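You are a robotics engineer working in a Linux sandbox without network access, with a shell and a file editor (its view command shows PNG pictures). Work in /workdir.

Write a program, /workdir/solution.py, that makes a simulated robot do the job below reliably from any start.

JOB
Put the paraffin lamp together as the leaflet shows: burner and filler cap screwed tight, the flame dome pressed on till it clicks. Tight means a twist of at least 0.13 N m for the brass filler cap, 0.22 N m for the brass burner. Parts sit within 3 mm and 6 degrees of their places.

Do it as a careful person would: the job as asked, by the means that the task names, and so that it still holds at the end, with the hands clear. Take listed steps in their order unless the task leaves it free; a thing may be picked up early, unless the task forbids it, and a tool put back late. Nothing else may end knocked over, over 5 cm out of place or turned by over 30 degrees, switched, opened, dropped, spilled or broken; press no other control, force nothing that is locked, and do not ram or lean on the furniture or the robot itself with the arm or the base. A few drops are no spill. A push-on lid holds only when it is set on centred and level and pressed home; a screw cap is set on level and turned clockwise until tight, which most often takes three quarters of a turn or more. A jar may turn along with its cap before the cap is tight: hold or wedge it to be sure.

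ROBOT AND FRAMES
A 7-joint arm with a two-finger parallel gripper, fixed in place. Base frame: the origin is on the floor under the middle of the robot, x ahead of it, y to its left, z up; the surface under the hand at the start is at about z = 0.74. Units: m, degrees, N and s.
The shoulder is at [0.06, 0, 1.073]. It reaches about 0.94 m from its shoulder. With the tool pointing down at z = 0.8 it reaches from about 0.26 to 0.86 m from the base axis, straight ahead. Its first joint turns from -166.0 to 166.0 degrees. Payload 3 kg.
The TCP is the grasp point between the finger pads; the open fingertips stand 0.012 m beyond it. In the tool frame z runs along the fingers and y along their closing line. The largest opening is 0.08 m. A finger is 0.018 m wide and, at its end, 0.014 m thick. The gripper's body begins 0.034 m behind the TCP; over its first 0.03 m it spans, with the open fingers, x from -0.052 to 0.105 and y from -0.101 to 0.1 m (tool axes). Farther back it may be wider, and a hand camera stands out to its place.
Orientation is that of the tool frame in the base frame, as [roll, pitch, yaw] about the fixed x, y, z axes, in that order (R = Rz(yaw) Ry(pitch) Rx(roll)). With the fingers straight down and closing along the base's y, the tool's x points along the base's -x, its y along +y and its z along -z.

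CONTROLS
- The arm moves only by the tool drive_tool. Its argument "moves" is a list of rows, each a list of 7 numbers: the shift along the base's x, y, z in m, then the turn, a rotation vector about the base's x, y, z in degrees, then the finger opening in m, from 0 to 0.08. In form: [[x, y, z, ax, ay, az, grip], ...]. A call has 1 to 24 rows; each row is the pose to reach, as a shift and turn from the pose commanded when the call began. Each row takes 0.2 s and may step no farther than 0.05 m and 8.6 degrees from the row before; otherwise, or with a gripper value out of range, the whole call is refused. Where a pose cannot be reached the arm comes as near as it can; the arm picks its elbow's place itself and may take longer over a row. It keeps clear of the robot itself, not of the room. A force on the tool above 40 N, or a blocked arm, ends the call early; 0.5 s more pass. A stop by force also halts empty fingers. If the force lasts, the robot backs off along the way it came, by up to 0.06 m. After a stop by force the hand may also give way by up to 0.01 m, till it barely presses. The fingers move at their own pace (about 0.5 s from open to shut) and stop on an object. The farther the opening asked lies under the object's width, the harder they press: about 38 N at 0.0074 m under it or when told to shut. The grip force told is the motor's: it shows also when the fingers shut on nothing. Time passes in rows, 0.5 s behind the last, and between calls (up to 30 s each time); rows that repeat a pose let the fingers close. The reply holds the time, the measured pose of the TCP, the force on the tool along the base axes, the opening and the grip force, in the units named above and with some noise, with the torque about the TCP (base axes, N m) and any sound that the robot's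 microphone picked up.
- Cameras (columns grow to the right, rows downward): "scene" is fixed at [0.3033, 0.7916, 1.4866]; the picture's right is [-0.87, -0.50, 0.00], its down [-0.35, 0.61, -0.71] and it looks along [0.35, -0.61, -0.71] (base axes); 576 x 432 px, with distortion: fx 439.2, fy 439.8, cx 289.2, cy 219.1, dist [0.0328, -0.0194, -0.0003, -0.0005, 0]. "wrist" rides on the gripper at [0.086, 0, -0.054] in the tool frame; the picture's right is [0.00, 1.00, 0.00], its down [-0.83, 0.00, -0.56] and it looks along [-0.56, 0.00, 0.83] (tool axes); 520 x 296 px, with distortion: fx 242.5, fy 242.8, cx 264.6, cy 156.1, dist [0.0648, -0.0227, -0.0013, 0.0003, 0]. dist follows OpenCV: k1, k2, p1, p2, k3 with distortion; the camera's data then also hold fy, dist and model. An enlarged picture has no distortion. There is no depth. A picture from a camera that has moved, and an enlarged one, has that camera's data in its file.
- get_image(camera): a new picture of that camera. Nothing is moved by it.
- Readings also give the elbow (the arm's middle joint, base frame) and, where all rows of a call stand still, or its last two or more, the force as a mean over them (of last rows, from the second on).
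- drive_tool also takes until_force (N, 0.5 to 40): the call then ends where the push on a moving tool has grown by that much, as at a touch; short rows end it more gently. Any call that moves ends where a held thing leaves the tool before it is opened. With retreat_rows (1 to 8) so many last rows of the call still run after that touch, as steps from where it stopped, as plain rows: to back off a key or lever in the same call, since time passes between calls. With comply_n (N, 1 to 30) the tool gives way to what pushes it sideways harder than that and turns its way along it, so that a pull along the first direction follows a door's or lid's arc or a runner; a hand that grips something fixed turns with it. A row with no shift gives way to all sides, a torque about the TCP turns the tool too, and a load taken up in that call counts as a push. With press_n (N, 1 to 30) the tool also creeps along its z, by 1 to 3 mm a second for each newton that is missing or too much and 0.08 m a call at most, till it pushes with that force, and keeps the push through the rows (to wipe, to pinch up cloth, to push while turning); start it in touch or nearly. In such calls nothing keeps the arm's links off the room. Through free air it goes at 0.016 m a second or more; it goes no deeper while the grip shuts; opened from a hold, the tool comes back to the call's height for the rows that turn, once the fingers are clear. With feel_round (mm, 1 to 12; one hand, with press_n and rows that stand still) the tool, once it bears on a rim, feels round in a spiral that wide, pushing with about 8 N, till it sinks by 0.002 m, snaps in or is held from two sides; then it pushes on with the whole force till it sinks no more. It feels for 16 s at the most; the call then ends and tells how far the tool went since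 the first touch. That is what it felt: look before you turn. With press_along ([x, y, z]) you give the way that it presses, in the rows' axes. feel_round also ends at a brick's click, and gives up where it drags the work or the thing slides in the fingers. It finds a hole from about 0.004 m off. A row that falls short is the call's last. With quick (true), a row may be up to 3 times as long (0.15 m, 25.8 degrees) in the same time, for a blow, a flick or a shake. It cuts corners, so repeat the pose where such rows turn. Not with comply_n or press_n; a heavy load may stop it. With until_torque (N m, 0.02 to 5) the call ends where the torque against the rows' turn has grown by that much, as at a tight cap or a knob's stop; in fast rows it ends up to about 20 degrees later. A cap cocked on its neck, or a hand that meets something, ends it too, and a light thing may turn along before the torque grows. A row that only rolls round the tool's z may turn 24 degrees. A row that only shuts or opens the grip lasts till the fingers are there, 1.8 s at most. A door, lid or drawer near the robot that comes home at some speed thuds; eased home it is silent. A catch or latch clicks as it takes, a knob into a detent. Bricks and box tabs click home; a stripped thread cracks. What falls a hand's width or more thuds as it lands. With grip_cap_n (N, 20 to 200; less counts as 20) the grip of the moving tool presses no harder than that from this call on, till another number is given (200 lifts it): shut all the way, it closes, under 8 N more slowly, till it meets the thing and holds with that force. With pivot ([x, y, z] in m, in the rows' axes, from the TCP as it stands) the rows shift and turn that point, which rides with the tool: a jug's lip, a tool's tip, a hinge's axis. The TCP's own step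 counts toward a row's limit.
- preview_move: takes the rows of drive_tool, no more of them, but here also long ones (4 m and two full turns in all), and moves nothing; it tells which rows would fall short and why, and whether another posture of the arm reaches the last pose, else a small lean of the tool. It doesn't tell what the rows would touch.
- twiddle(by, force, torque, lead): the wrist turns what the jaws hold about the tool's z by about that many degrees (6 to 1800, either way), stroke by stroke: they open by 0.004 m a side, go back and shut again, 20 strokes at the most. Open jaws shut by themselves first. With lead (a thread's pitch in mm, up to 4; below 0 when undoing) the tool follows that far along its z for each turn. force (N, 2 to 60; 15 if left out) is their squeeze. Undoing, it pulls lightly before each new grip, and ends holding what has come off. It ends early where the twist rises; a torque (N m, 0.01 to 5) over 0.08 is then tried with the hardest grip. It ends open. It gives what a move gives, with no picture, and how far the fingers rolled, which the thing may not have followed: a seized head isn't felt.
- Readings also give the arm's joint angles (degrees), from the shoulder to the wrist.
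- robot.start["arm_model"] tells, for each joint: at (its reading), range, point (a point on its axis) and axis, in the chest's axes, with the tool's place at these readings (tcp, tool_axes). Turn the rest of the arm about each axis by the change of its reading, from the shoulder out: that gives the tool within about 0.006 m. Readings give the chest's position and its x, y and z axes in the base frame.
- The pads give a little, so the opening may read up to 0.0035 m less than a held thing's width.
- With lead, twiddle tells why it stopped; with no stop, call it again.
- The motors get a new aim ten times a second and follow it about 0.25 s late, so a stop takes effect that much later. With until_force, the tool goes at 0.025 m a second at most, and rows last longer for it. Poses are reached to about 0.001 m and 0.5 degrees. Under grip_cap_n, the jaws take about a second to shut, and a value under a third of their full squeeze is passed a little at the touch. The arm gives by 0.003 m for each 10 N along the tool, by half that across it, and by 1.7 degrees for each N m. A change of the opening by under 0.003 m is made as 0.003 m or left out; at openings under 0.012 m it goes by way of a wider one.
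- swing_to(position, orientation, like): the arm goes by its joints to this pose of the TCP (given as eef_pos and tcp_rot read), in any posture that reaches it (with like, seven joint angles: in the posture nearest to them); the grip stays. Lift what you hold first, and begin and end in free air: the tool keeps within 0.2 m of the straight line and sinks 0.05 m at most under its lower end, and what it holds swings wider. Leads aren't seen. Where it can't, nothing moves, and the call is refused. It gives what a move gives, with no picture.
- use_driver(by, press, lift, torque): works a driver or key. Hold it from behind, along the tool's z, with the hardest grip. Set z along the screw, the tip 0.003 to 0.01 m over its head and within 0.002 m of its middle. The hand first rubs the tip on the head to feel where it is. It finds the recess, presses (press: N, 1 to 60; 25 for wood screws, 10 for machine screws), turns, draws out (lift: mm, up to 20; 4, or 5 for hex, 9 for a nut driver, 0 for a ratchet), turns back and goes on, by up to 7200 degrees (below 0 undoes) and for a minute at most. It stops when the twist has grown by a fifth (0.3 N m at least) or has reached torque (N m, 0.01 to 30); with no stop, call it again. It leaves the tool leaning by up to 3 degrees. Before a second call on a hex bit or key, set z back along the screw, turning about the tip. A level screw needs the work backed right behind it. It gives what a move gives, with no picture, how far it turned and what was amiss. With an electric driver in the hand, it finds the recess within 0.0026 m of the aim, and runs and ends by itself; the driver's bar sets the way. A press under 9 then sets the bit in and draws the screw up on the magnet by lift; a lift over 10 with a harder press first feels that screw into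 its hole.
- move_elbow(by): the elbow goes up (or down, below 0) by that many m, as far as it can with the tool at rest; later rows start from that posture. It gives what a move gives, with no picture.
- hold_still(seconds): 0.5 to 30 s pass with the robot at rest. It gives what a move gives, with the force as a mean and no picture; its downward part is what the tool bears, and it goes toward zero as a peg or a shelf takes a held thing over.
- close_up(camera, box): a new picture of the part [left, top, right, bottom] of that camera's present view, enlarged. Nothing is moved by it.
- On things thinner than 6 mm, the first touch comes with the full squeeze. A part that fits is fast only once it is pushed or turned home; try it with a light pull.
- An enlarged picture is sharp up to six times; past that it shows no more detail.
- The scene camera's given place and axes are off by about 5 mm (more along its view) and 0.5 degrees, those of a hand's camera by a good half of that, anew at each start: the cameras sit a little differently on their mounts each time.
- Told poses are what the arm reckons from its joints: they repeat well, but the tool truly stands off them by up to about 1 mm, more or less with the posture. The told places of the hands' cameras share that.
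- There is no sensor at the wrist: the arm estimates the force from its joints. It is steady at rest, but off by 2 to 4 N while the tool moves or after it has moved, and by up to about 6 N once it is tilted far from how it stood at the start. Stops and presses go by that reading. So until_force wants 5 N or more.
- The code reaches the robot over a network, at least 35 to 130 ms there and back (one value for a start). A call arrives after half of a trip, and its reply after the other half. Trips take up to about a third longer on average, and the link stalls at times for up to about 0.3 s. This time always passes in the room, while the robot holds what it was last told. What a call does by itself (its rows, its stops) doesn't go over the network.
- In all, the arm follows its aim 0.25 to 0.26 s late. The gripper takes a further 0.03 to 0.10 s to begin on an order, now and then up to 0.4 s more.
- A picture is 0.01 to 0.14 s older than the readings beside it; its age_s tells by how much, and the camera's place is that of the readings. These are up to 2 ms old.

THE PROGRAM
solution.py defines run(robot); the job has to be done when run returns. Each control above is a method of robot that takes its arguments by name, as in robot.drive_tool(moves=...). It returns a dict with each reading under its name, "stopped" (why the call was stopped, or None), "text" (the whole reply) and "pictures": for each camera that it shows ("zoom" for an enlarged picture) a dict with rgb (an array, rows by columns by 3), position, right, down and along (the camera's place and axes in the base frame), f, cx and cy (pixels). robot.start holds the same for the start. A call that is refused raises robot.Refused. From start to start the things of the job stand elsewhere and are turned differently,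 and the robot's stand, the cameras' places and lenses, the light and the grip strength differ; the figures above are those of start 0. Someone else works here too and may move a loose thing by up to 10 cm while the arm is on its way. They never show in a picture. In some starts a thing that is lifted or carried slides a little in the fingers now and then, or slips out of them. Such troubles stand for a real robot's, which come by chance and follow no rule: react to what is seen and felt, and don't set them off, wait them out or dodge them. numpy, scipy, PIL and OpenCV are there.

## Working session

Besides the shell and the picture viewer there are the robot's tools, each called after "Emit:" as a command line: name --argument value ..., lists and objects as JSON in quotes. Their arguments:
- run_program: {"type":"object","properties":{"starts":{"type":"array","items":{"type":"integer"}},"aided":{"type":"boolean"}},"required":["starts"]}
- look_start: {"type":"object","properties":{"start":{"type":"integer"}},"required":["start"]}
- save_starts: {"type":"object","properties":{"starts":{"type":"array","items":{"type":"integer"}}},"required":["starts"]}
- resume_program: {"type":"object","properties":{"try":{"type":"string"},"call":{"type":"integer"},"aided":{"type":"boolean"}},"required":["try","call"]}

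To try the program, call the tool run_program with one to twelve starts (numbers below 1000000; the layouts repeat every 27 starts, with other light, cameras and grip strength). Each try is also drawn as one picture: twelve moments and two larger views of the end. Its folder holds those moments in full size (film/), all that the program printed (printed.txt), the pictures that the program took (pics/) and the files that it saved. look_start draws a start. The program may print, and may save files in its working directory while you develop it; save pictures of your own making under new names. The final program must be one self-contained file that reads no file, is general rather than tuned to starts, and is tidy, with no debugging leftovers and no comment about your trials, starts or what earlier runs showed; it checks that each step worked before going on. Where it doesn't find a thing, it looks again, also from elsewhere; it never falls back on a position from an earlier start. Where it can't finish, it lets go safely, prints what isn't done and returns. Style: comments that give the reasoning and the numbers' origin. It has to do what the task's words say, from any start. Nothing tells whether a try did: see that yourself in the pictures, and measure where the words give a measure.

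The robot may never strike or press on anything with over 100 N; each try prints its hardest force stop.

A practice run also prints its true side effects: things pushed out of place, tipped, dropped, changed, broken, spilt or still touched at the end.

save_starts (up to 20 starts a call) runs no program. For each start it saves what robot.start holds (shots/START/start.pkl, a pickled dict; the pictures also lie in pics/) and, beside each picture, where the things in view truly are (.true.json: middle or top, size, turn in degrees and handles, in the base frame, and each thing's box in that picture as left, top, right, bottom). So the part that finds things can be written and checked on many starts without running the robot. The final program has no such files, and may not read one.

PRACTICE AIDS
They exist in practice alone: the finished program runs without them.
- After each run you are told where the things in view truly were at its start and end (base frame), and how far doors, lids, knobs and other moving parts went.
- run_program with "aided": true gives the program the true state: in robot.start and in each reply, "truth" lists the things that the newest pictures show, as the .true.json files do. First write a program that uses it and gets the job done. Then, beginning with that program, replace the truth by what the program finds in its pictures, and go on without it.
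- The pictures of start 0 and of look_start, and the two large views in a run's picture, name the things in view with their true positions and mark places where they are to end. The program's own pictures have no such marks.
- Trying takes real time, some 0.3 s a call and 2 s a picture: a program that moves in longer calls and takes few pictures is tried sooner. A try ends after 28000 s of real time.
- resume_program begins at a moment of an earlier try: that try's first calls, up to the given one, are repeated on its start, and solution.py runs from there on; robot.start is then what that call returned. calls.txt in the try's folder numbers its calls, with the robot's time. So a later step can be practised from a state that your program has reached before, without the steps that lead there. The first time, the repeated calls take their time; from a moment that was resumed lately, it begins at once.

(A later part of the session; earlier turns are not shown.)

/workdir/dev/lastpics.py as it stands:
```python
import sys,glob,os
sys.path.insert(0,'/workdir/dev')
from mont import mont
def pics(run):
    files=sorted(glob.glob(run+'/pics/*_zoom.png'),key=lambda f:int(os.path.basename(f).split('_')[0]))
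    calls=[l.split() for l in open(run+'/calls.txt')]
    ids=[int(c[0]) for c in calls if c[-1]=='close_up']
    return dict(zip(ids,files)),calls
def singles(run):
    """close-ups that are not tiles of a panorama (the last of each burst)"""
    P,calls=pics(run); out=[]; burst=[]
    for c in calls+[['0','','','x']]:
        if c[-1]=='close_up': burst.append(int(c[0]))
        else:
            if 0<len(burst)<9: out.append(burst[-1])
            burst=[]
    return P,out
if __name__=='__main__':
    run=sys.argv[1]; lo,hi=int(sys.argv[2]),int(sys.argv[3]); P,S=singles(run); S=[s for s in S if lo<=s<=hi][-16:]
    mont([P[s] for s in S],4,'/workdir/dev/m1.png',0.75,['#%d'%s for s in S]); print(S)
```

```bash
cd /workdir; pgrep -af t_study; cat /tmp/s2a.txt | tail -3; tail -n +52 /tmp/s2b.txt; cmp solution.py dev/final_v3.py && echo "solution = v3"; diff -r dev/src_v3 src
```

```text
040_start66 0 red washer was True now True 0.81 z 744 tilt 13 diff 0.2 mm 2 deg inside 0.01 true err 1.1 7s 
040_start66 6 red washer was True now True 0.97 z 742 tilt 0 diff 0.0 mm 0 deg inside 0.00 true err 0.5 8s 
045_start111 50 red washer was True now True 0.91 z 742 tilt 0 diff 0.0 mm 0 deg inside 0.00 true err 0.7 7s 
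046_start3 53 filler cap was True now True 0.83 z 828 tilt 0 diff 0.0 mm 0 deg inside 0.00 true err 0.4 4s 
046_start3 90 cork washer was True now True 0.84 z 821 tilt 1 diff 0.0 mm 0 deg inside 0.23 true err 0.6 5s 
046_start3 127 shade ring was True now True 0.81 z 786 tilt 37 diff 0.0 mm 0 deg inside 0.00 true err 1.3 5s 
046_start3 130 shade ring was True now True 0.82 z 746 tilt 0 diff 0.0 mm 0 deg inside 0.00 true err 1.5 5s 
046_start3 160 flame dome was False now True 0.75 z 836 tilt 90 diff 3.8 mm 83 deg inside 0.15 true err 0.8 6s <<<<
046_start3 168 flame dome was False now False 0.47 z 866 tilt 41 diff 0.0 mm 0 deg inside 0.01 true err 30.3 6s 
046_start3 178 flame dome was False now False 0.39 z 838 tilt 30 diff 0.0 mm 0 deg inside 0.18 true err 3.2 3s 
046_start3 187 flame dome was False now False 0.39 z 872 tilt 0 diff 0.0 mm 0 deg inside 0.06 true err 49.8 7s 
046_start3 196 flame dome was False now False 0.39 z 870 tilt 96 diff 0.0 mm 0 deg inside 0.02 true err 52.3 7s 
047_start1 102 chimney holder was True now True 0.88 z 748 tilt 0 diff 0.0 mm 0 deg inside 0.00 true err 1.1 6s 
047_start1 116 chimney holder was True now True 0.70 z 844 tilt 45 diff 0.0 mm 0 deg inside 0.11 true err 1.0 5s 
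047_start1 122 chimney holder was True now True 0.81 z 844 tilt 45 diff 0.0 mm 0 deg inside 0.00 true err 1.4 6s 
047_start1 134 chimney holder was True now True 0.89 z 748 tilt 0 diff 0.0 mm 0 deg inside 0.00 true err 1.0 5s 
047_start1 155 flame dome was True now True 0.79 z 836 tilt 89 diff 0.0 mm 0 deg inside 0.07 true err 0.8 6s 
047_start1 161 flame dome was True now True 0.81 z 836 tilt 90 diff 0.0 mm 0 deg inside 0.07 true err 0.6 6s 
047_start1 176 flame dome was True now True 0.86 z 836 tilt 90 diff 0.0 mm 0 deg inside 0.00 true err 0.8 7s 
047_start1 179 shade ring was True now True 0.76 z 745 tilt 1 diff 0.0 mm 0 deg inside 0.00 true err 2.0 5s 
047_start1 188 chimney holder was True now True 0.89 z 748 tilt 0 diff 0.0 mm 0 deg inside 0.00 true err 1.6 5s 
047_start1 197 flame dome was True now True 0.89 z 750 tilt 0 diff 0.0 mm 0 deg inside 0.00 true err 1.2 6s 
047_start1 218 glass chimney was True now True 0.70 z 765 tilt 95 diff 0.0 mm 0 deg inside 0.01 true err 0.8 5s 
047_start1 225 glass chimney was True now True 0.67 z 765 tilt 95 diff 0.0 mm 0 deg inside 0.01 true err 0.8 5s 
047_start1 232 glass chimney was True now True 0.70 z 764 tilt 95 diff 0.0 mm 0 deg inside 0.01 true err 0.9 5s 
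047_start1 239 glass chimney was True now True 0.70 z 765 tilt 95 diff 0.0 mm 0 deg inside 0.01 true err 0.7 5s 
047_start1 246 glass chimney was True now True 0.67 z 765 tilt 95 diff 0.0 mm 0 deg inside 0.01 true err 0.7 5s 
047_start1 253 glass chimney was True now True 0.65 z 764 tilt 95 diff 0.1 mm 0 deg inside 0.01 true err 1.0 5s 
047_start10 113 chimney holder was True now True 0.86 z 844 tilt 42 diff 0.0 mm 0 deg inside 0.14 true err 1.3 6s 
047_start10 119 chimney holder was True now True 0.90 z 839 tilt 30 diff 0.0 mm 0 deg inside 0.01 true err 2.0 6s 
047_start10 131 chimney holder was True now True 0.87 z 748 tilt 0 diff 0.0 mm 0 deg inside 0.00 true err 1.0 6s 
047_start10 152 flame dome was True now True 0.83 z 864 tilt 90 diff 0.0 mm 0 deg inside 0.02 true err 1.0 7s 
047_start10 155 flame dome was True now True 0.91 z 750 tilt 0 diff 0.0 mm 0 deg inside 0.00 true err 1.8 7s 
047_start13 117 chimney holder was True now True 0.77 z 846 tilt 53 diff 0.7 mm 2 deg inside 0.03 true err 1.2 6s 
047_start13 123 chimney holder was True now True 0.79 z 845 tilt 46 diff 0.3 mm 1 deg inside 0.00 true err 1.6 6s 
047_start13 135 chimney holder was True now True 0.88 z 747 tilt 0 diff 0.0 mm 0 deg inside 0.00 true err 1.4 6s 
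047_start13 157 flame dome was False now False 0.43 z 872 tilt 0 diff 0.0 mm 0 deg inside 0.06 true err 60.0 7s 
047_start13 166 flame dome was True now True 0.61 z 837 tilt 102 diff 0.0 mm 0 deg inside 0.01 true err 2.5 5s 
047_start13 172 flame dome was True now True 0.75 z 836 tilt 91 diff 5.0 mm 160 deg inside 0.06 true err 1.1 5s <<<<
047_start13 178 flame dome was True now True 0.73 z 836 tilt 90 diff 4.9 mm 161 deg inside 0.03 true err 0.7 5s <<<<
047_start13 189 flame dome was False now False 0.34 z 757 tilt 24 diff 0.0 mm 0 deg inside 0.00 true err 253.1 7s 
047_start13 200 flame dome was True now True 0.76 z 836 tilt 89 diff 0.3 mm 2 deg inside 0.01 true err 0.5 8s 
047_start13 203 shade ring was True now True 0.80 z 745 tilt 0 diff 0.0 mm 0 deg inside 0.00 true err 2.1 6s 
047_start13 221 flame dome was True now True 0.84 z 751 tilt 1 diff 0.0 mm 0 deg inside 0.00 true err 0.8 8s 
047_start13 250 shade was True now True 0.78 z 808 tilt 82 diff 0.0 mm 0 deg inside 0.01 true err 2.2 7s 
047_start13 256 shade was True now True 0.81 z 808 tilt 82 diff 0.0 mm 0 deg inside 0.01 true err 2.0 8s 
047_start13 262 shade was True now True 0.80 z 808 tilt 82 diff 0.0 mm 0 deg inside 0.01 true err 2.2 7s 
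047_start13 268 shade was True now True 0.76 z 808 tilt 82 diff 0.0 mm 0 deg inside 0.01 true err 2.3 7s 
047_start13 274 shade was True now True 0.80 z 808 tilt 82 diff 0.0 mm 0 deg inside 0.01 true err 2.6 7s 
047_start13 280 shade was True now True 0.76 z 808 tilt 82 diff 0.0 mm 0 deg inside 0.01 true err 2.4 7s 
047_start3 101 chimney holder was True now True 0.88 z 856 tilt 21 diff 0.0 mm 0 deg inside 0.11 true err 0.6 9s 
047_start3 105 chimney holder was False now False 0.24 z 856 tilt 21 diff 0.0 mm 0 deg inside 0.00 true err 228.9 8s 
047_start3 116 chimney holder was False now False 0.31 z 857 tilt 0 diff 0.0 mm 0 deg inside 0.04 true err 258.4 9s 
047_start3 126 chimney holder was True now True 0.79 z 752 tilt 0 diff 0.0 mm 0 deg inside 0.00 true err 0.6 9s 
047_start3 131 shade ring was False now False 0.04 z 747 tilt 0 diff 0.0 mm 0 deg inside 0.00 true err 219.8 6s 
047_start3 141 shade ring was True now True 0.73 z 746 tilt 0 diff 0.1 mm 0 deg inside 0.13 true err 1.1 6s 
047_start3 161 chimney holder was True now True 0.81 z 861 tilt 11 diff 0.0 mm 0 deg inside 0.01 true err 0.8 7s 
047_start3 164 chimney holder was True now True 0.87 z 747 tilt 0 diff 0.0 mm 0 deg inside 0.00 true err 0.7 6s 
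047_start3 185 flame dome was True now True 0.86 z 836 tilt 94 diff 0.0 mm 0 deg inside 0.07 true err 0.7 5s 
047_start3 191 flame dome was True now True 0.88 z 835 tilt 90 diff 0.0 mm 0 deg inside 0.06 true err 0.9 6s 
047_start3 197 flame dome was True now True 0.71 z 836 tilt 90 diff 0.0 mm 0 deg inside 0.00 true err 1.0 6s 
047_start3 200 shade ring was True now True 0.84 z 746 tilt 0 diff 0.0 mm 0 deg inside 0.00 true err 1.5 6s 
047_start3 209 chimney holder was True now True 0.87 z 748 tilt 0 diff 0.0 mm 0 deg inside 0.00 true err 1.0 6s 
047_start3 218 flame dome was True now True 0.89 z 751 tilt 0 diff 0.0 mm 0 deg inside 0.00 true err 0.3 8s 
047_start3 247 shade was True now True 0.86 z 787 tilt 117 diff 0.0 mm 0 deg inside 0.01 true err 0.5 7s 
047_start3 253 shade was True now True 0.89 z 787 tilt 117 diff 0.0 mm 0 deg inside 0.01 true err 0.6 7s 
047_start3 259 shade was True now True 0.89 z 787 tilt 117 diff 0.0 mm 0 deg inside 0.01 true err 0.7 7s 
047_start3 265 shade was True now True 0.86 z 787 tilt 117 diff 0.0 mm 0 deg inside 0.01 true err 0.6 7s 
047_start3 271 shade was True now True 0.89 z 787 tilt 117 diff 0.0 mm 0 deg inside 0.01 true err 0.7 7s 
047_start3 277 shade was True now True 0.89 z 787 tilt 117 diff 0.0 mm 0 deg inside 0.01 true err 0.7 8s 
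solution = v3
diff -r dev/src_v3/a_shapes.py src/a_shapes.py
111c111,114
<         self.faces = np.vstack([self.ring(r, z, 16)[0] for r, z in (self.start + self.end) / 2])
---
>         # Points in the middle of its broader faces, and the normals there, to take its colour from.
>         broad = [(a, b) for a, b in zip(self.start, self.end) if np.hypot(*(b - a)) > 2 * MM]
>         self.faces = np.vstack([self.ring(*(a + b) / 2, 24)[0] for a, b in broad])
>         self.facing = np.vstack([self.ring(*unit(b - a)[::-1] * [1, -1], 24)[0] for a, b in broad])
198c201
<         self.middle, self.reach = np.zeros(3), np.linalg.norm(self.box[1])
---
>         self.middle, self.reach, self.facing = np.zeros(3), np.linalg.norm(self.box[1]), UP
222a226
>         A part of two colours has several, since the mix depends on the side from which it is seen.
233c237
<         self.name, self.shape, self.tint = name, shape, np.array(tint)
---
>         self.name, self.shape, self.tint = name, shape, np.atleast_2d(tint)
239a244
>         self.sought = None  # the place from which the search for it set out
269c274
< BRASS, WOOD, GREY = (0.38, -1.0, -0.8), (0.18, -0.37, 0.05), (0, 0, 0)
---
> BRASS, WOOD, GREY = (0.42, -1.03, -0.9), (0.18, -0.37, 0.05), (0, 0, 0)
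289c294
<             (8.4, 1.2)]), (0.3, -0.9, -0.6), seat=84, entry=94, proud=4.5, width=25, low=3)
---
>             (8.4, 1.2)]), (0.34, -1.0, -0.7), seat=84, entry=94, proud=4.5, width=25, low=3)
293c298
<             (0, 74.7)]), (0.1, -0.25, -0.3), seat=54, entry=94, width=11.9, low=46)
---
>             (0, 74.7)]), np.linspace(GREY, BRASS, 4), seat=54, entry=94, width=11.9, low=46)
341a347,356
> 
>     def has_room(self, part, pose):
>         """Whether the part could stand so: neither sunk in the table nor inside another thing."""
>         if part not in self.order or self.off_seat(part, pose)[0] < 0.012:
>             return True
>         # Heights from afar are a few millimetres off; the board's rails are no higher than that.
>         points = pose.out(part.shape.dense[::7]) + UP * MM
>         return points[:, 2].min() > TABLE - 8 * MM and all(
>             other.fell or other is self.board or np.mean(other.gap(points) == 0) < 0.45
>             for other in self.placed(but=part))
diff -r dev/src_v3/c_vision.py src/c_vision.py
68,69c68,71
<         faces = part.shape.faces
<         faces = pose.out(faces[~part.shape.hides(faces, pose.into(self.camera.p))])
---
>         shape, eye = part.shape, pose.into(self.camera.p)
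>         # A face that is seen edge on lies on the outline, where the background mixes in.
>         faces = shape.faces[np.abs((unit(eye - shape.faces) * shape.facing).sum(1)) > 0.3]
>         faces = pose.out(faces[~shape.hides(faces, eye)])
75,76c77,78
<         light = 1.0 if miss[2] > 0 else 1.5  # the hand often shades what it looks at
<         return 1 / (1 + ((miss / [0.3, 0.35, light]) ** 4).sum())
---
>         miss[miss[:, 2] < 0, 2] /= 1.5  # the hand often shades what it looks at
>         return 1 / (1 + ((miss / [0.3, 0.35, 1]) ** 4).sum(1).min())
diff -r dev/src_v3/d_find.py src/d_find.py
42,45c42
<         score = np.sqrt(share * max(0, *along))
<         middle = pose.out(shape.middle)
<         if part in self.kit.order and self.kit.off_seat(part, pose)[0] > 0.012:
<             score *= all(other.fell or other.gap(middle) > 0 for other in others)  # not inside one
---
>         score = np.sqrt(share * max(0, *along)) * self.kit.has_room(part, pose)
81c78
<         if part.pose is None:
---
>         if part.sought is None:
83c80
<         return 1 / (1 + (np.linalg.norm((places - part.middle)[..., :2], axis=-1) / 0.6) ** 2)
---
>         return 1 / (1 + (np.linalg.norm((places - part.sought)[..., :2], axis=-1) / 0.6) ** 2)
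100,101c97,98
<     def comb(self, part, view, spots, tumbled):
<         """The five best leads that one view gives for the part around these spots."""
---
>     def comb(self, part, view, spots, tumbled, count=5):
>         """So many of the best leads that one view gives for the part around these spots."""
115c112
<         leads = [self.judge(part, pose, [view], step, turns) for _, pose in leads[:5]]
---
>         leads = [self.judge(part, pose, [view], step, turns) for _, pose in leads[:count]]
124,125c121
<                 if any(np.linalg.norm(middle - place) < 0.02 for place in part.missed):
<                     score *= 0.75
---
>                 score *= 0.75 ** sum(np.linalg.norm(middle - place) < 0.02 for place in part.missed)
129,132c125,127
<         places = [part.pose] if part.pose else []
<         if part.fell and self.kit.base[part].on_lamp:  # it may have fallen onto its seat
<             places.append(Pose(self.kit.seat_of(part) + UP * part.proud))
<         leads = [self.judge(part, pose, [view], 12 * MM) for pose in places for view in views]
---
>         leads = [self.judge(part, part.pose, [view], 12 * MM) for view in views if part.pose]
>         if part.pose and part.sought is None:  # leads that prove false are not to draw it away
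>             part.sought = part.middle
141a137,139
>             if self.kit.base[part].on_lamp:  # it may also have fallen onto its seat
>                 seat = Pose(self.kit.seat_of(part) + UP * part.proud)
>                 leads.append(self.judge(part, seat, views, 3 * MM))
145c143,145
<             sunk = max(0, TABLE - pose.out(part.shape.skin)[:, 2].min())
---
>             sunk = TABLE - pose.out(part.shape.skin)[:, 2].min()
>             # Only the board is sure to lie on the table itself; its face is 4 mm over it.
>             sunk = sunk + 4 * MM if part is self.kit.board else max(0, sunk)
194c194
<                      for _, pose in self.comb(part, view, spot[None], True)[:3]]
---
>                      for _, pose in self.comb(part, view, spot[None], True, 16)[:3]]
208c208
<             part.pose = pose
---
>             part.pose, part.sought = pose, None
diff -r dev/src_v3/f_job.py src/f_job.py
138c138,139
<         if share < 0.45:
---
>         # Half of the black ring's edges are black on black, and those of glass are faint.
>         if share < (0.33 if part in (self.kit.ring, self.kit.chimney) else 0.45):
577c578
<         for _ in range(12):
---
>         for _ in range(20):
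```

```bash
cd /workdir; ls; ls dev; wc -l src/*.py solution.py; diff -rq src dev/src_v3
```

```text
__pycache__
dev
pics
runs
shots
solution.py
src
start0
ba.pkl
ba.py
ba2.py
base_112.pkl
base_113.pkl
base_114.pkl
base_120.pkl
base_123.pkl
brief.sh
build.sh
chaos.py
chaos2.py
ck.pkl
ck66.pkl
collect.py
drops.txt
drops2.txt
dry.py
e1.py
e2.py
e3.py
e4.py
ed.py
ends.py
ev.py
exp.py
f1.py
f2.py
f3.py
f4.py
f5.py
f6.py
f7.py
final.py
final_v2.py
final_v3.py
g1.py
g2.py
g3.py
g4.py
g5.py
g6.py
g7.py
g8.py
geo.py
hooks.py
lastpics.py
layouts_extra.txt
leaf_0.pkl
leaf_1.pkl
leaf_10.pkl
leaf_11.pkl
leaf_12.pkl
leaf_13.pkl
leaf_14.pkl
leaf_15.pkl
leaf_16.pkl
leaf_17.pkl
leaf_18.pkl
leaf_19.pkl
leaf_2.pkl
leaf_20.pkl
leaf_21.pkl
leaf_22.pkl
leaf_23.pkl
leaf_3.pkl
leaf_4.pkl
leaf_5.pkl
leaf_6.pkl
leaf_7.pkl
leaf_8.pkl
leaf_9.pkl
lib0.py
m0.png
m1.png
m2.png
mkck.py
mont.py
off.py
p10.py
p9.py
pano
prof.py
prof2.py
raw.py
replay.py
resume.txt
show.sh
src_v1
src_v2
src_v3
stats.py
stress.py
stress2.py
survey_solution.py
sv.py
t_cal.py
t_cal2.py
t_fall.py
t_held.py
t_lean.py
t_route.py
t_sd.py
t_study.py
t_study2.py
t_tint.py
t_tint2.py
tq.py
v1.py
x_head.py
   390 src/a_shapes.py
   234 src/b_arm.py
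   322 src/c_vision.py
   209 src/d_find.py
   119 src/e_plan.py
   621 src/f_job.py
  1846 solution.py
  3741 total
Files src/a_shapes.py and dev/src_v3/a_shapes.py differ
Files src/c_vision.py and dev/src_v3/c_vision.py differ
Files src/d_find.py and dev/src_v3/d_find.py differ
Files src/f_job.py and dev/src_v3/f_job.py differ
```

```bash
cd /workdir; cat dev/final.py; cat dev/replay.py; cat dev/g5.py; cat dev/dry.py
```

```text
"""builds the tidy solution.py from src"""
import glob,re,ast
text=''.join(open(f).read() for f in sorted(glob.glob('/workdir/src/*.py')))
out=[]; dedent=None
for line in text.split('\n'):
    s=line.strip(); ind=len(line)-len(line.lstrip())
    if s.startswith(('dbg(','checkpoint(')) or s.endswith('# dev'): continue
    if s=='if not restore(self):': dedent=ind; continue
    if dedent is not None:
        if ind>dedent: line=line[4:]
        else: dedent=None
    out.append(line)
text='\n'.join(out); ast.parse(text)
open('/workdir/solution.py','w').write(text)
print(len(out),'lines')
for k,l in enumerate(out):
    if len(l)>100: print(k+1,len(l),l.strip())
tree=ast.parse(text)
names=[n.name for n in ast.walk(tree) if isinstance(n,(ast.FunctionDef,ast.ClassDef))]+[t.id for n in tree.body if isinstance(n,ast.Assign) for t in ast.walk(n) if isinstance(t,ast.Name) and isinstance(t.ctx,ast.Store)]
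attrs={n.attr for n in ast.walk(tree) if isinstance(n,ast.Attribute) and isinstance(n.ctx,ast.Store)}
loads={n.attr for n in ast.walk(tree) if isinstance(n,ast.Attribute) and isinstance(n.ctx,ast.Load)}|{n.id for n in ast.walk(tree) if isinstance(n,ast.Name) and isinstance(n.ctx,ast.Load)}
print('unused:',[n for n in set(names)|attrs if n not in loads and not n.startswith('__')])
for f in ast.walk(tree):
    if isinstance(f,ast.FunctionDef):
        st={n.id for n in ast.walk(f) if isinstance(n,ast.Name) and isinstance(n.ctx,ast.Store)}|{a.arg for a in f.args.args}
        ld={n.id for n in ast.walk(f) if isinstance(n,ast.Name) and isinstance(n.ctx,ast.Load)}
        if st-ld-{'_','self'}: print('unused local',f.name,st-ld-{'_','self'})
print('dev words:',re.findall(r'\b(?:dbg|tru|mm|restore|checkpoint|truth)\(',text))
"""state after survey and calibration, from the pictures of a run without hooks"""
import sys; sys.path.insert(0,'/workdir/dev')
from raw import *
from lastpics import singles
def base_job(run,quiet=True):
    n=int(run.split('start')[-1]); st=pickle.load(open('/workdir/shots/%d/start.pkl'%n,'rb'))
    j=Job(Fake(st)); j.by={p.name:p for p in j.kit.all}
    get,panos=raw_views(run,j); F,calls=pics(run)
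    ck='/workdir/dev/base_%d.pkl'%n
    if not os.path.exists(ck):
        it=iter(panos); j.rise=lambda *a: None; j.viewpoint=lambda *a,**k: None
        j.eyes.panorama=lambda: get(next(it))
        scene=[i for i in F if Image.open(F[i]).width==576]
        def take(cam):
            p=json.load(open(F[scene[0]][:-3]+'json')); p['rgb']=np.array(Image.open(F[scene[0]]).convert('RGB'))
            return View(p,Eyes.told(p),j.eyes.grey['scene'])
        j.eyes.take=take
        views=j.survey()
        S=[s for s in singles(run)[1] if s>panos[len(views)-1][-1] and s not in scene][:7]
        z=iter([k for s in S for k in (s-2,s-1,s)]); j.eyes.zoom=lambda *a: get(next(z))
        j.calibrate()
        for v in views: v.camera=v.tool*j.eyes.mount
        for part in j.kit.order+[j.kit.block,j.kit.board]: j.finder.find(part,views,0.2)
        pickle.dump(((j.eyes.mount.p,j.eyes.mount.R),[p.pose and (p.pose.p,p.pose.R) for p in j.kit.all],j.finder.clutter(views[:3])),open(ck,'wb'))
    m,ps,u=pickle.load(open(ck,'rb')); j.eyes.mount=Pose(*m); j.finder.usual=u
    for p,q in zip(j.kit.all,ps): p.pose=q and Pose(*q)
    j.rise=lambda *a: None; j.viewpoint=lambda *a,**k: None
    return j,get,panos
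def on(j,*names):
    for n in names:
        p=getattr(j.kit,n); p.pose=Pose(j.kit.seat_of(p)); p.on_lamp=True
import sys; sys.path.insert(0,'/workdir/dev')
from replay import *
def col(v,part,pose,others=()):
    s=part.shape; eye=pose.into(v.camera.p); faces=s.faces[np.abs((unit(eye - s.faces) * s.facing).sum(1)) > 0.3]; faces=pose.out(faces[~s.hides(faces,eye)])
    u,w=np.rint(v.project(faces[v.shows(faces,others)])).astype(int).T
    if len(u)<5: return None
    r,g,b=np.log((v.rgb[w,u]+4.0)/v.grey).T
    return np.median([r-g,b-g,(r+g+b)/3],1)
if __name__=='__main__':
  np.set_printoptions(precision=2)
  j,get,panos=base_job('runs/048_start120'); kit=j.kit; on(j,'red'); f=j.finder; cap=kit.cap; shape=cap.shape
  V=[get(583),get(586)]
  R=turn(UP*233)@turn([0,90,0]); p=Pose(np.r_[.3414,.309,TABLE+.0125]-R@shape.middle,R)
  print([col(v,cap,p) for v in V+[get(589)]], V[0].grey)
  for n in (120,113,112,114,123):
    j,get,panos=base_job('runs/048_start%d'%n); V=[get(p) for p in panos[:3]]
    for p in j.kit.order:
        print(n,p.name,p.tint,[c for c in [col(v,p,p.pose,j.kit.placed(p)) for v in V] if c is not None])
"""dry run of the planning on the true layouts, with a perfect arm and no pictures"""
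import sys,time; sys.path.insert(0,'/workdir/dev')
from ev import *
from sv import NAMES
import types,re,os
G['dbg']=lambda *a: None; G['checkpoint']=lambda *a: None
def tool_pose(s): return Pose(s[:3],attitude(s))
def truth(n):
    for l in open('/workdir/dev/layouts_extra.txt'):
        if l.startswith('%d:'%n):
            return {a.strip():dict(centre=eval(b),yaw=float(c),foot_top_z=[.754 if 'cork' in a else .74]) for a,b,c in re.findall(r'([a-z ]+) middle (\[.*?\]), turned (\S+)',l)}
    d=glob.glob('/workdir/runs/01[89]_start%d'%n)[0]
    return pickle.load(open(d+'/survey.pkl','rb'))[1]
def make(n,T=None,st=None):
    st=st or pickle.load(open('/workdir/shots/%d/start.pkl'%n,'rb')); T=T or truth(n)
    j=Job(Fake(st)); kit,arm=j.kit,j.arm
    for k,name in NAMES.items():
        if name not in T: print('no truth',name); continue
        t=T[name]; p=getattr(kit,k); c=np.array(t['centre'])
        if k=='board': p.pose=Pose(np.r_[c[:2],.744],turn(UP*t['yaw']))
        elif k=='leaflet': continue
        else: p.pose=Pose(np.r_[c[:2],t['foot_top_z'][0]])
    ty=np.radians(T[NAMES['tank']]['yaw'])
    kit.neck.pose=Pose(kit.tank.pose.p+UP*.08); kit.filler.pose=Pose(kit.neck.pose.p+.053*np.array([np.cos(ty),np.sin(ty),0]))
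    fl='/workdir/dev/leaf_%d.pkl'%n
    if not os.path.exists(fl):
        L=st['pictures']['scene']; K=np.array([[L['f'],0,L['cx']],[0,L['fy'],L['cy']],[0,0,1]]); K2=K.copy(); K2[1,1]=L['f']
        v=View(dict(L,rgb=cv2.undistort(L['rgb'],K,np.array(L['dist']),None,K2)),Eyes.told(L),j.eyes.grey['scene'])
        ok=j.finder.find(kit.leaflet,[v],0.2); pickle.dump((kit.leaflet.pose.p,kit.leaflet.pose.R) if ok else None,open(fl,'wb'))
    q=pickle.load(open(fl,'rb')); kit.leaflet.pose=q and Pose(*q)
    j.log=[]
    def send(stances,**o):
        S=np.array(stances); met=arm.linkage.solve(S)[2]
        if not met.all(): j.log.append('UNMET %s'%mm(S[~met][0]))
        arm.aim=arm.stance=S[-1]; arm.tool=tool_pose(S[-1]); arm.reply={'stopped':None,'force':0,'gripper_force':0,'moment':[0,0,0]}; j.j6=min(j.j6,arm.linkage.solve(S)[0][:,5].min())
        arm.opening=max(arm.grip,arm.held.width if arm.held else 0)
        if arm.held: arm.held.pose=arm.tool*arm.in_hand
        j.rows+=len(S)
        return arm.reply
    j.rows=0; j.j6=99
    arm.send=send; arm.lift_elbow=lambda:None; arm.twist=lambda:0
    feel=arm.feel
    def feel2(stance,pace=1.2*MM,force=6):
        if pace==0.7*MM: feel(raised(stance,2.7*MM),pace,force); return False
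        return feel(stance,pace,force)
    arm.feel=feel2
    j.eyes.zoom=lambda *a,**k: types.SimpleNamespace(tool=arm.tool)
    def measure(part,within,steady=False):
        if within==MM: j.log.append('hid %.0f'%(100*j.planner.hidden(arm.aim[None],j.eyes.mount.p,part.marks,part)[0])+' gap %.0f'%(1000*j.planner.rate(raised(arm.aim,.004)[None],arm.grip,part)[0][0])+' yaw %.0f lean %.0f'%(arm.aim[3]-arm.linkage.polar(arm.aim)[0],arm.aim[5]))
        return j.eyes.zoom()
    j.measure=measure; j.check_held=lambda:False; j.fit_held=lambda v,g,*a,**k:(g,1)
    j.finder.study=lambda p,v:True; j.finder.judge=lambda p,pose,*a:(1,pose)
    j.tighten=lambda t:True; arm.unwind=lambda:None
    arm.press=lambda f,S: send(S)
    click=j.click
    def click2(p): arm.heard.append('snap'); click(p); p.pose=Pose(kit.seat_of(p))
    j.click=click2
    sweep=j.planner.sweep
    def sweep2(*a):
        r=sweep(*a); j.log.append('sweep %.0f'%(r[0]-r[1])); return r
    j.planner.sweep=sweep2
    route=j.planner.route
    def route2(goal):
        p=route(goal); g=j.planner.rate(p[:-1],max(arm.grip,arm.opening))[0].min()
        if g<0.012: j.log.append('route gap %.0f'%(g*1000))
        return p
    j.planner.route=route2
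    return j
if __name__=='__main__':
  for n in map(int,sys.argv[1:]):
    t0=time.time(); j=make(n); j.rise(j.bearing); out=[]; j.eyes.calibrate=lambda *a:1; j.calibrate(); out.append(', '.join(j.log))
    for part in j.kit.order:
        j.log=[]
        try:
            for _ in range(5):
                if j.fit_part(part): break
            else: j.log.append('NOT DONE')
        except Trouble as t:
            j.log.append('TROUBLE %s'%t); j.arm.held=None; part.pose,part.on_lamp=Pose(j.kit.seat_of(part)),True; j.arm.aim=raised(j.arm.aim,.1)
        out.append('%s: %s'%(part.name.split()[-1] if 'washer' not in part.name else part.name.split()[0],', '.join(j.log)))
    print('L%d rows %d cpu %.0f j6 %.0f |'%(n,j.rows,time.time()-t0,j.j6),' | '.join(out),flush=True)
```

```bash
cd /workdir; diff -ru dev/src_v3 src
```

```text
diff -ru dev/src_v3/a_shapes.py src/a_shapes.py
--- dev/src_v3/a_shapes.py	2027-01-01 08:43:40.824998071 +0000
+++ src/a_shapes.py	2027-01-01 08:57:07.350399488 +0000
@@ -108,7 +108,10 @@
         self.lies = [np.degrees(np.arccos(-nz)) for nr, nz, _ in hull.equations[lengths > 10 * MM]
                      if nr > 0.1]
         self.skin = np.vstack([self.ring(r, z, 24)[0] for r, z in self.start])
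-        self.faces = np.vstack([self.ring(r, z, 16)[0] for r, z in (self.start + self.end) / 2])
+        # Points in the middle of its broader faces, and the normals there, to take its colour from.
+        broad = [(a, b) for a, b in zip(self.start, self.end) if np.hypot(*(b - a)) > 2 * MM]
+        self.faces = np.vstack([self.ring(*(a + b) / 2, 24)[0] for a, b in broad])
+        self.facing = np.vstack([self.ring(*unit(b - a)[::-1] * [1, -1], 24)[0] for a, b in broad])
         self.dense = np.vstack([
             self.ring(r, z, 24)[0] for a, b in zip(self.start, self.end)
             for r, z in np.linspace(a, b, int(np.hypot(*(b - a)) / MM * 2) + 2)])
@@ -195,7 +198,7 @@
         self.box = np.array([(-length / 2, -width / 2, -under), (length / 2, width / 2, over)]) * MM
         self.skin = np.array([(1, 1, 0), (-1, 1, 0), (-1, -1, 0), (1, -1, 0)]) * self.box[1]
         self.faces = grid(span(0.8, 0.1), span(0.8, 0.1), [1]) * self.box[1] + UP * 0.1 * MM
-        self.middle, self.reach = np.zeros(3), np.linalg.norm(self.box[1])
+        self.middle, self.reach, self.facing = np.zeros(3), np.linalg.norm(self.box[1]), UP
 
     def outline(self, eye):
         sides = np.roll(self.skin, -1, 0) - self.skin
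@@ -220,6 +223,7 @@
     """A thing on the table and what is known of its place.
 
     tint: its colour against the grey table, as logarithms: red to green, blue to green, lightness.
+        A part of two colours has several, since the mix depends on the side from which it is seen.
     seat: height of its foot over the tank's foot on the finished lamp.
     entry: that height where it first meets what it is put over or into.
     proud: how far over its seat it comes to rest before it is screwed or pressed home.
@@ -230,13 +234,14 @@
 
     def __init__(self, name, shape, tint, seat=0, entry=0, proud=0, width=0, low=0, side=0,
                  squeeze=6):
-        self.name, self.shape, self.tint = name, shape, np.array(tint)
+        self.name, self.shape, self.tint = name, shape, np.atleast_2d(tint)
         self.seat, self.entry, self.proud, self.width, self.low, self.side, self.squeeze = (
             np.array([seat, entry, proud, width, low, side, squeeze]) * MM)
         self.pose = self.charted = None
         self.on_lamp = False
         self.fell = False  # it may lie any way up
         self.missed = []   # places where a close look did not show it
+        self.sought = None  # the place from which the search for it set out
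         self.tried = []    # yaws at which it has been gripped
         self.worked = 0    # how often it has been screwed or pressed on its seat
         self.fast = False  # it was felt to be tight or heard to click
@@ -266,7 +271,7 @@
         return skin[np.argsort(-skin[:, 2], kind="stable")[:48:4]]
 
 
-BRASS, WOOD, GREY = (0.38, -1.0, -0.8), (0.18, -0.37, 0.05), (0, 0, 0)
+BRASS, WOOD, GREY = (0.42, -1.03, -0.9), (0.18, -0.37, 0.05), (0, 0, 0)
 
 
 class Kit:
@@ -286,11 +291,11 @@
                         seat=80, entry=94, width=27, low=0.4, squeeze=1)
         self.cap = Part("filler cap", Shape([
             (9.6, 0), (12.5, 0), (12.5, 15.2, SOFT), (11.85, 16), (0, 16), (0, 13), (8.4, 13, SOFT),
-            (8.4, 1.2)]), (0.3, -0.9, -0.6), seat=84, entry=94, proud=4.5, width=25, low=3)
+            (8.4, 1.2)]), (0.34, -1.0, -0.7), seat=84, entry=94, proud=4.5, width=25, low=3)
         self.wick = Part("wick tube", Shape([
             (0, 0), (4.5, 0, SOFT), (5.7, 1.7), (5.7, 28, SOFT), (5.95, 28.2), (5.95, 40.1, SOFT),
             (10.9, 40.1), (10.9, 43), (5.95, 43), (5.95, 69.9), (4.55, 71.2), (4.45, 74.7),
-            (0, 74.7)]), (0.1, -0.25, -0.3), seat=54, entry=94, width=11.9, low=46)
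+            (0, 74.7)]), np.linspace(GREY, BRASS, 4), seat=54, entry=94, width=11.9, low=46)
         self.cork = Part("cork washer", Shape(washer(13.6, 21, 4)), (0.28, -0.4, -0.1),
                          seat=80, entry=129, width=42, low=0.4, squeeze=3)
         self.burner = Part("burner", Shape([
@@ -340,6 +345,16 @@
     def to_do(self):
         return [part for part in self.order if not part.on_lamp]
 
+    def has_room(self, part, pose):
+        """Whether the part could stand so: neither sunk in the table nor inside another thing."""
+        if part not in self.order or self.off_seat(part, pose)[0] < 0.012:
+            return True
+        # Heights from afar are a few millimetres off; the board's rails are no higher than that.
+        points = pose.out(part.shape.dense[::7]) + UP * MM
+        return points[:, 2].min() > TABLE - 8 * MM and all(
+            other.fell or other is self.board or np.mean(other.gap(points) == 0) < 0.45
+            for other in self.placed(but=part))
+
     def covers(self, part):
         """The loose parts on the lamp that this one can fall beneath, the uppermost first."""
         above = {self.holder: [self.ring], self.dome: [self.holder, self.ring]}.get(part, [])
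diff -ru dev/src_v3/c_vision.py src/c_vision.py
--- dev/src_v3/c_vision.py	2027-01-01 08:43:40.824674861 +0000
+++ src/c_vision.py	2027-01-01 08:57:07.350213568 +0000
@@ -65,15 +65,17 @@
 
     def likeness(self, part, pose, others=()):
         """From 0 to 1: how well the colour there suits the part, give or take light and shadow."""
-        faces = part.shape.faces
-        faces = pose.out(faces[~part.shape.hides(faces, pose.into(self.camera.p))])
+        shape, eye = part.shape, pose.into(self.camera.p)
+        # A face that is seen edge on lies on the outline, where the background mixes in.
+        faces = shape.faces[np.abs((unit(eye - shape.faces) * shape.facing).sum(1)) > 0.3]
+        faces = pose.out(faces[~shape.hides(faces, eye)])
         u, v = np.rint(self.project(faces[self.shows(faces, others)])).astype(int).T
         if len(u) < 5:
             return 0.0
         red, green, blue = np.log((self.rgb[v, u] + 4.0) / self.grey).T
         miss = np.median([red - green, blue - green, (red + green + blue) / 3], 1) - part.tint
-        light = 1.0 if miss[2] > 0 else 1.5  # the hand often shades what it looks at
-        return 1 / (1 + ((miss / [0.3, 0.35, light]) ** 4).sum())
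+        miss[miss[:, 2] < 0, 2] /= 1.5  # the hand often shades what it looks at
+        return 1 / (1 + ((miss / [0.3, 0.35, 1]) ** 4).sum(1).min())
 
     def clutter(self, points, others):
         """Around each point: the amount of edges beside the other things, and of free view."""
diff -ru dev/src_v3/d_find.py src/d_find.py
--- dev/src_v3/d_find.py	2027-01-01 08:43:40.824982731 +0000
+++ src/d_find.py	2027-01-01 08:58:41.940916850 +0000
@@ -39,10 +39,7 @@
         unchanged = np.zeros((1, 6))
         along = [scan(shape, pose, pose, view, unchanged, 1.5 / view.scale(pose.p), others)[0]
                  for view in views]
-        score = np.sqrt(share * max(0, *along))
-        middle = pose.out(shape.middle)
-        if part in self.kit.order and self.kit.off_seat(part, pose)[0] > 0.012:
-            score *= all(other.fell or other.gap(middle) > 0 for other in others)  # not inside one
+        score = np.sqrt(share * max(0, *along)) * self.kit.has_room(part, pose)
         if not self.kit.sits(part, pose):  # there it is half hidden and mirrors the tank's green
             seen = min(1, 1.2 * max(view.cover(shape, pose, others) for view in views))
             score *= np.sqrt(seen) * max(view.likeness(part, pose, others) for view in views)
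@@ -78,9 +75,9 @@
     @staticmethod
     def odds(part, places):
         """From 1 down: how likely the thing has got to these places from its last known one."""
-        if part.pose is None:
+        if part.sought is None:
             return 1
-        return 1 / (1 + (np.linalg.norm((places - part.middle)[..., :2], axis=-1) / 0.6) ** 2)
+        return 1 / (1 + (np.linalg.norm((places - part.sought)[..., :2], axis=-1) / 0.6) ** 2)
 
     def suspects(self, part, views):
         """The cells where a fallen part may lie: where new edges show, and on the lamp."""
@@ -97,8 +94,8 @@
         best = np.argsort(-amount)[:12]
         return np.vstack([spots[best[amount[best] > amount.max() / 4]], tops])
 
-    def comb(self, part, view, spots, tumbled):
-        """The five best leads that one view gives for the part around these spots."""
+    def comb(self, part, view, spots, tumbled, count=5):
+        """So many of the best leads that one view gives for the part around these spots."""
         shape, others = part.shape, self.kit.placed(but=part)
         rests = self.rests(part, tumbled)
         step = 3 * MM if len(rests) < 3 else max(4 * MM, shape.reach / 25)
@@ -112,7 +109,7 @@
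         leads.sort(key=lambda lead: -lead[0] * view.likeness(part, lead[1])
                    * view.cover(shape, lead[1], others) ** 0.5)
         turns = (0, 0, 3) if isinstance(shape, Slab) else (15 * tumbled, 15 * tumbled, 0)
-        leads = [self.judge(part, pose, [view], step, turns) for _, pose in leads[:5]]
+        leads = [self.judge(part, pose, [view], step, turns) for _, pose in leads[:count]]
         return sorted(leads, key=lambda lead: -lead[0])
 
     def find(self, part, views, within, tumbled=False, enough=FAIR):
@@ -121,15 +118,13 @@
             rated = []
             for score, pose in leads:
                 middle = pose.out(part.shape.middle)
-                if any(np.linalg.norm(middle - place) < 0.02 for place in part.missed):
-                    score *= 0.75
+                score *= 0.75 ** sum(np.linalg.norm(middle - place) < 0.02 for place in part.missed)
                 rated.append((score * self.odds(part, middle), (score, pose)))
             return best_of(rated)[1] or (0.0, None)
 
-        places = [part.pose] if part.pose else []
-        if part.fell and self.kit.base[part].on_lamp:  # it may have fallen onto its seat
-            places.append(Pose(self.kit.seat_of(part) + UP * part.proud))
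-        leads = [self.judge(part, pose, [view], 12 * MM) for pose in places for view in views]
+        leads = [self.judge(part, part.pose, [view], 12 * MM) for view in views if part.pose]
+        if part.pose and part.sought is None:  # leads that prove false are not to draw it away
+            part.sought = part.middle
         if best(leads)[0] < self.SURE and not tumbled:
             spots = self.spots(part, within)
             leads += [lead for view in views for lead in self.comb(part, view, spots, False)]
@@ -139,10 +134,15 @@
             found = [lead for view in views for lead in self.comb(part, view, spots, True)]
             found.sort(key=lambda lead: -lead[0])
             leads += [self.judge(part, pose, views, 3 * MM, (8, 8, 0)) for _, pose in found[:6]]
+            if self.kit.base[part].on_lamp:  # it may also have fallen onto its seat
+                seat = Pose(self.kit.seat_of(part) + UP * part.proud)
+                leads.append(self.judge(part, seat, views, 3 * MM))
         score, pose = best(leads)
         dbg('find', part.name, '%.2f' % score, None if pose is None else (mm(pose.p), round(pose.tilt)), tru(part))
         if score > enough:
-            sunk = max(0, TABLE - pose.out(part.shape.skin)[:, 2].min())
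+            sunk = TABLE - pose.out(part.shape.skin)[:, 2].min()
+            # Only the board is sure to lie on the table itself; its face is 4 mm over it.
+            sunk = sunk + 4 * MM if part is self.kit.board else max(0, sunk)
             part.pose = Pose(pose.p + UP * sunk, pose.R)
         return score > enough
 
@@ -191,7 +191,7 @@
         if leads[0][0] < self.SURE or part.fell and not self.kit.sits(part, leads[0][1]):
             spot = np.r_[part.middle[:2], max(TABLE, part.skin[:, 2].min())]
             poses = [pose for view in views
-                     for _, pose in self.comb(part, view, spot[None], True)[:3]]
+                     for _, pose in self.comb(part, view, spot[None], True, 16)[:3]]
             flip = Pose(2 * shape.middle, turn([180, 0, 0]))
             leads += [self.settle(part, pose, views) for pose in poses]
             leads += [self.settle(part, best_of(leads)[1] * flip, views)]
@@ -205,5 +205,5 @@
         dbg('study', part.name, '%.2f' % score, mm(pose.p), 'moved', mm(pose.p - part.pose.p), 'tilt %.1f' % pose.tilt, tru(part))
         there = score > (0.42 if shape.glass else 0.5)  # glass shows only faint edges
         if there:
-            part.pose = pose
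+            part.pose, part.sought = pose, None
         return there
diff -ru dev/src_v3/f_job.py src/f_job.py
--- dev/src_v3/f_job.py	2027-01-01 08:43:40.824932671 +0000
+++ src/f_job.py	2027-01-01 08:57:07.353130498 +0000
@@ -135,7 +135,8 @@
             weighed = sight * [1, 1, 0.25]
             pose.p -= sight * (weighed @ change) / (weighed @ sight)
         dbg('measure', part.name, mm(pose.p), 'moved', mm(change), 'share %.2f' % share, tru(part))
-        if share < 0.45:
+        # Half of the black ring's edges are black on black, and those of glass are faint.
+        if share < (0.33 if part in (self.kit.ring, self.kit.chimney) else 0.45):
             raise Trouble(f"the {part.name} is not where it was")
         part.pose = pose
         return view
@@ -574,7 +575,7 @@
     def persist(self, step, *args):
         """Repeats a step until it is done; after a trouble, frees the hand and looks anew."""
         lost = False
-        for _ in range(12):
+        for _ in range(20):
             try:
                 if lost:
                     self.free_hand()
```

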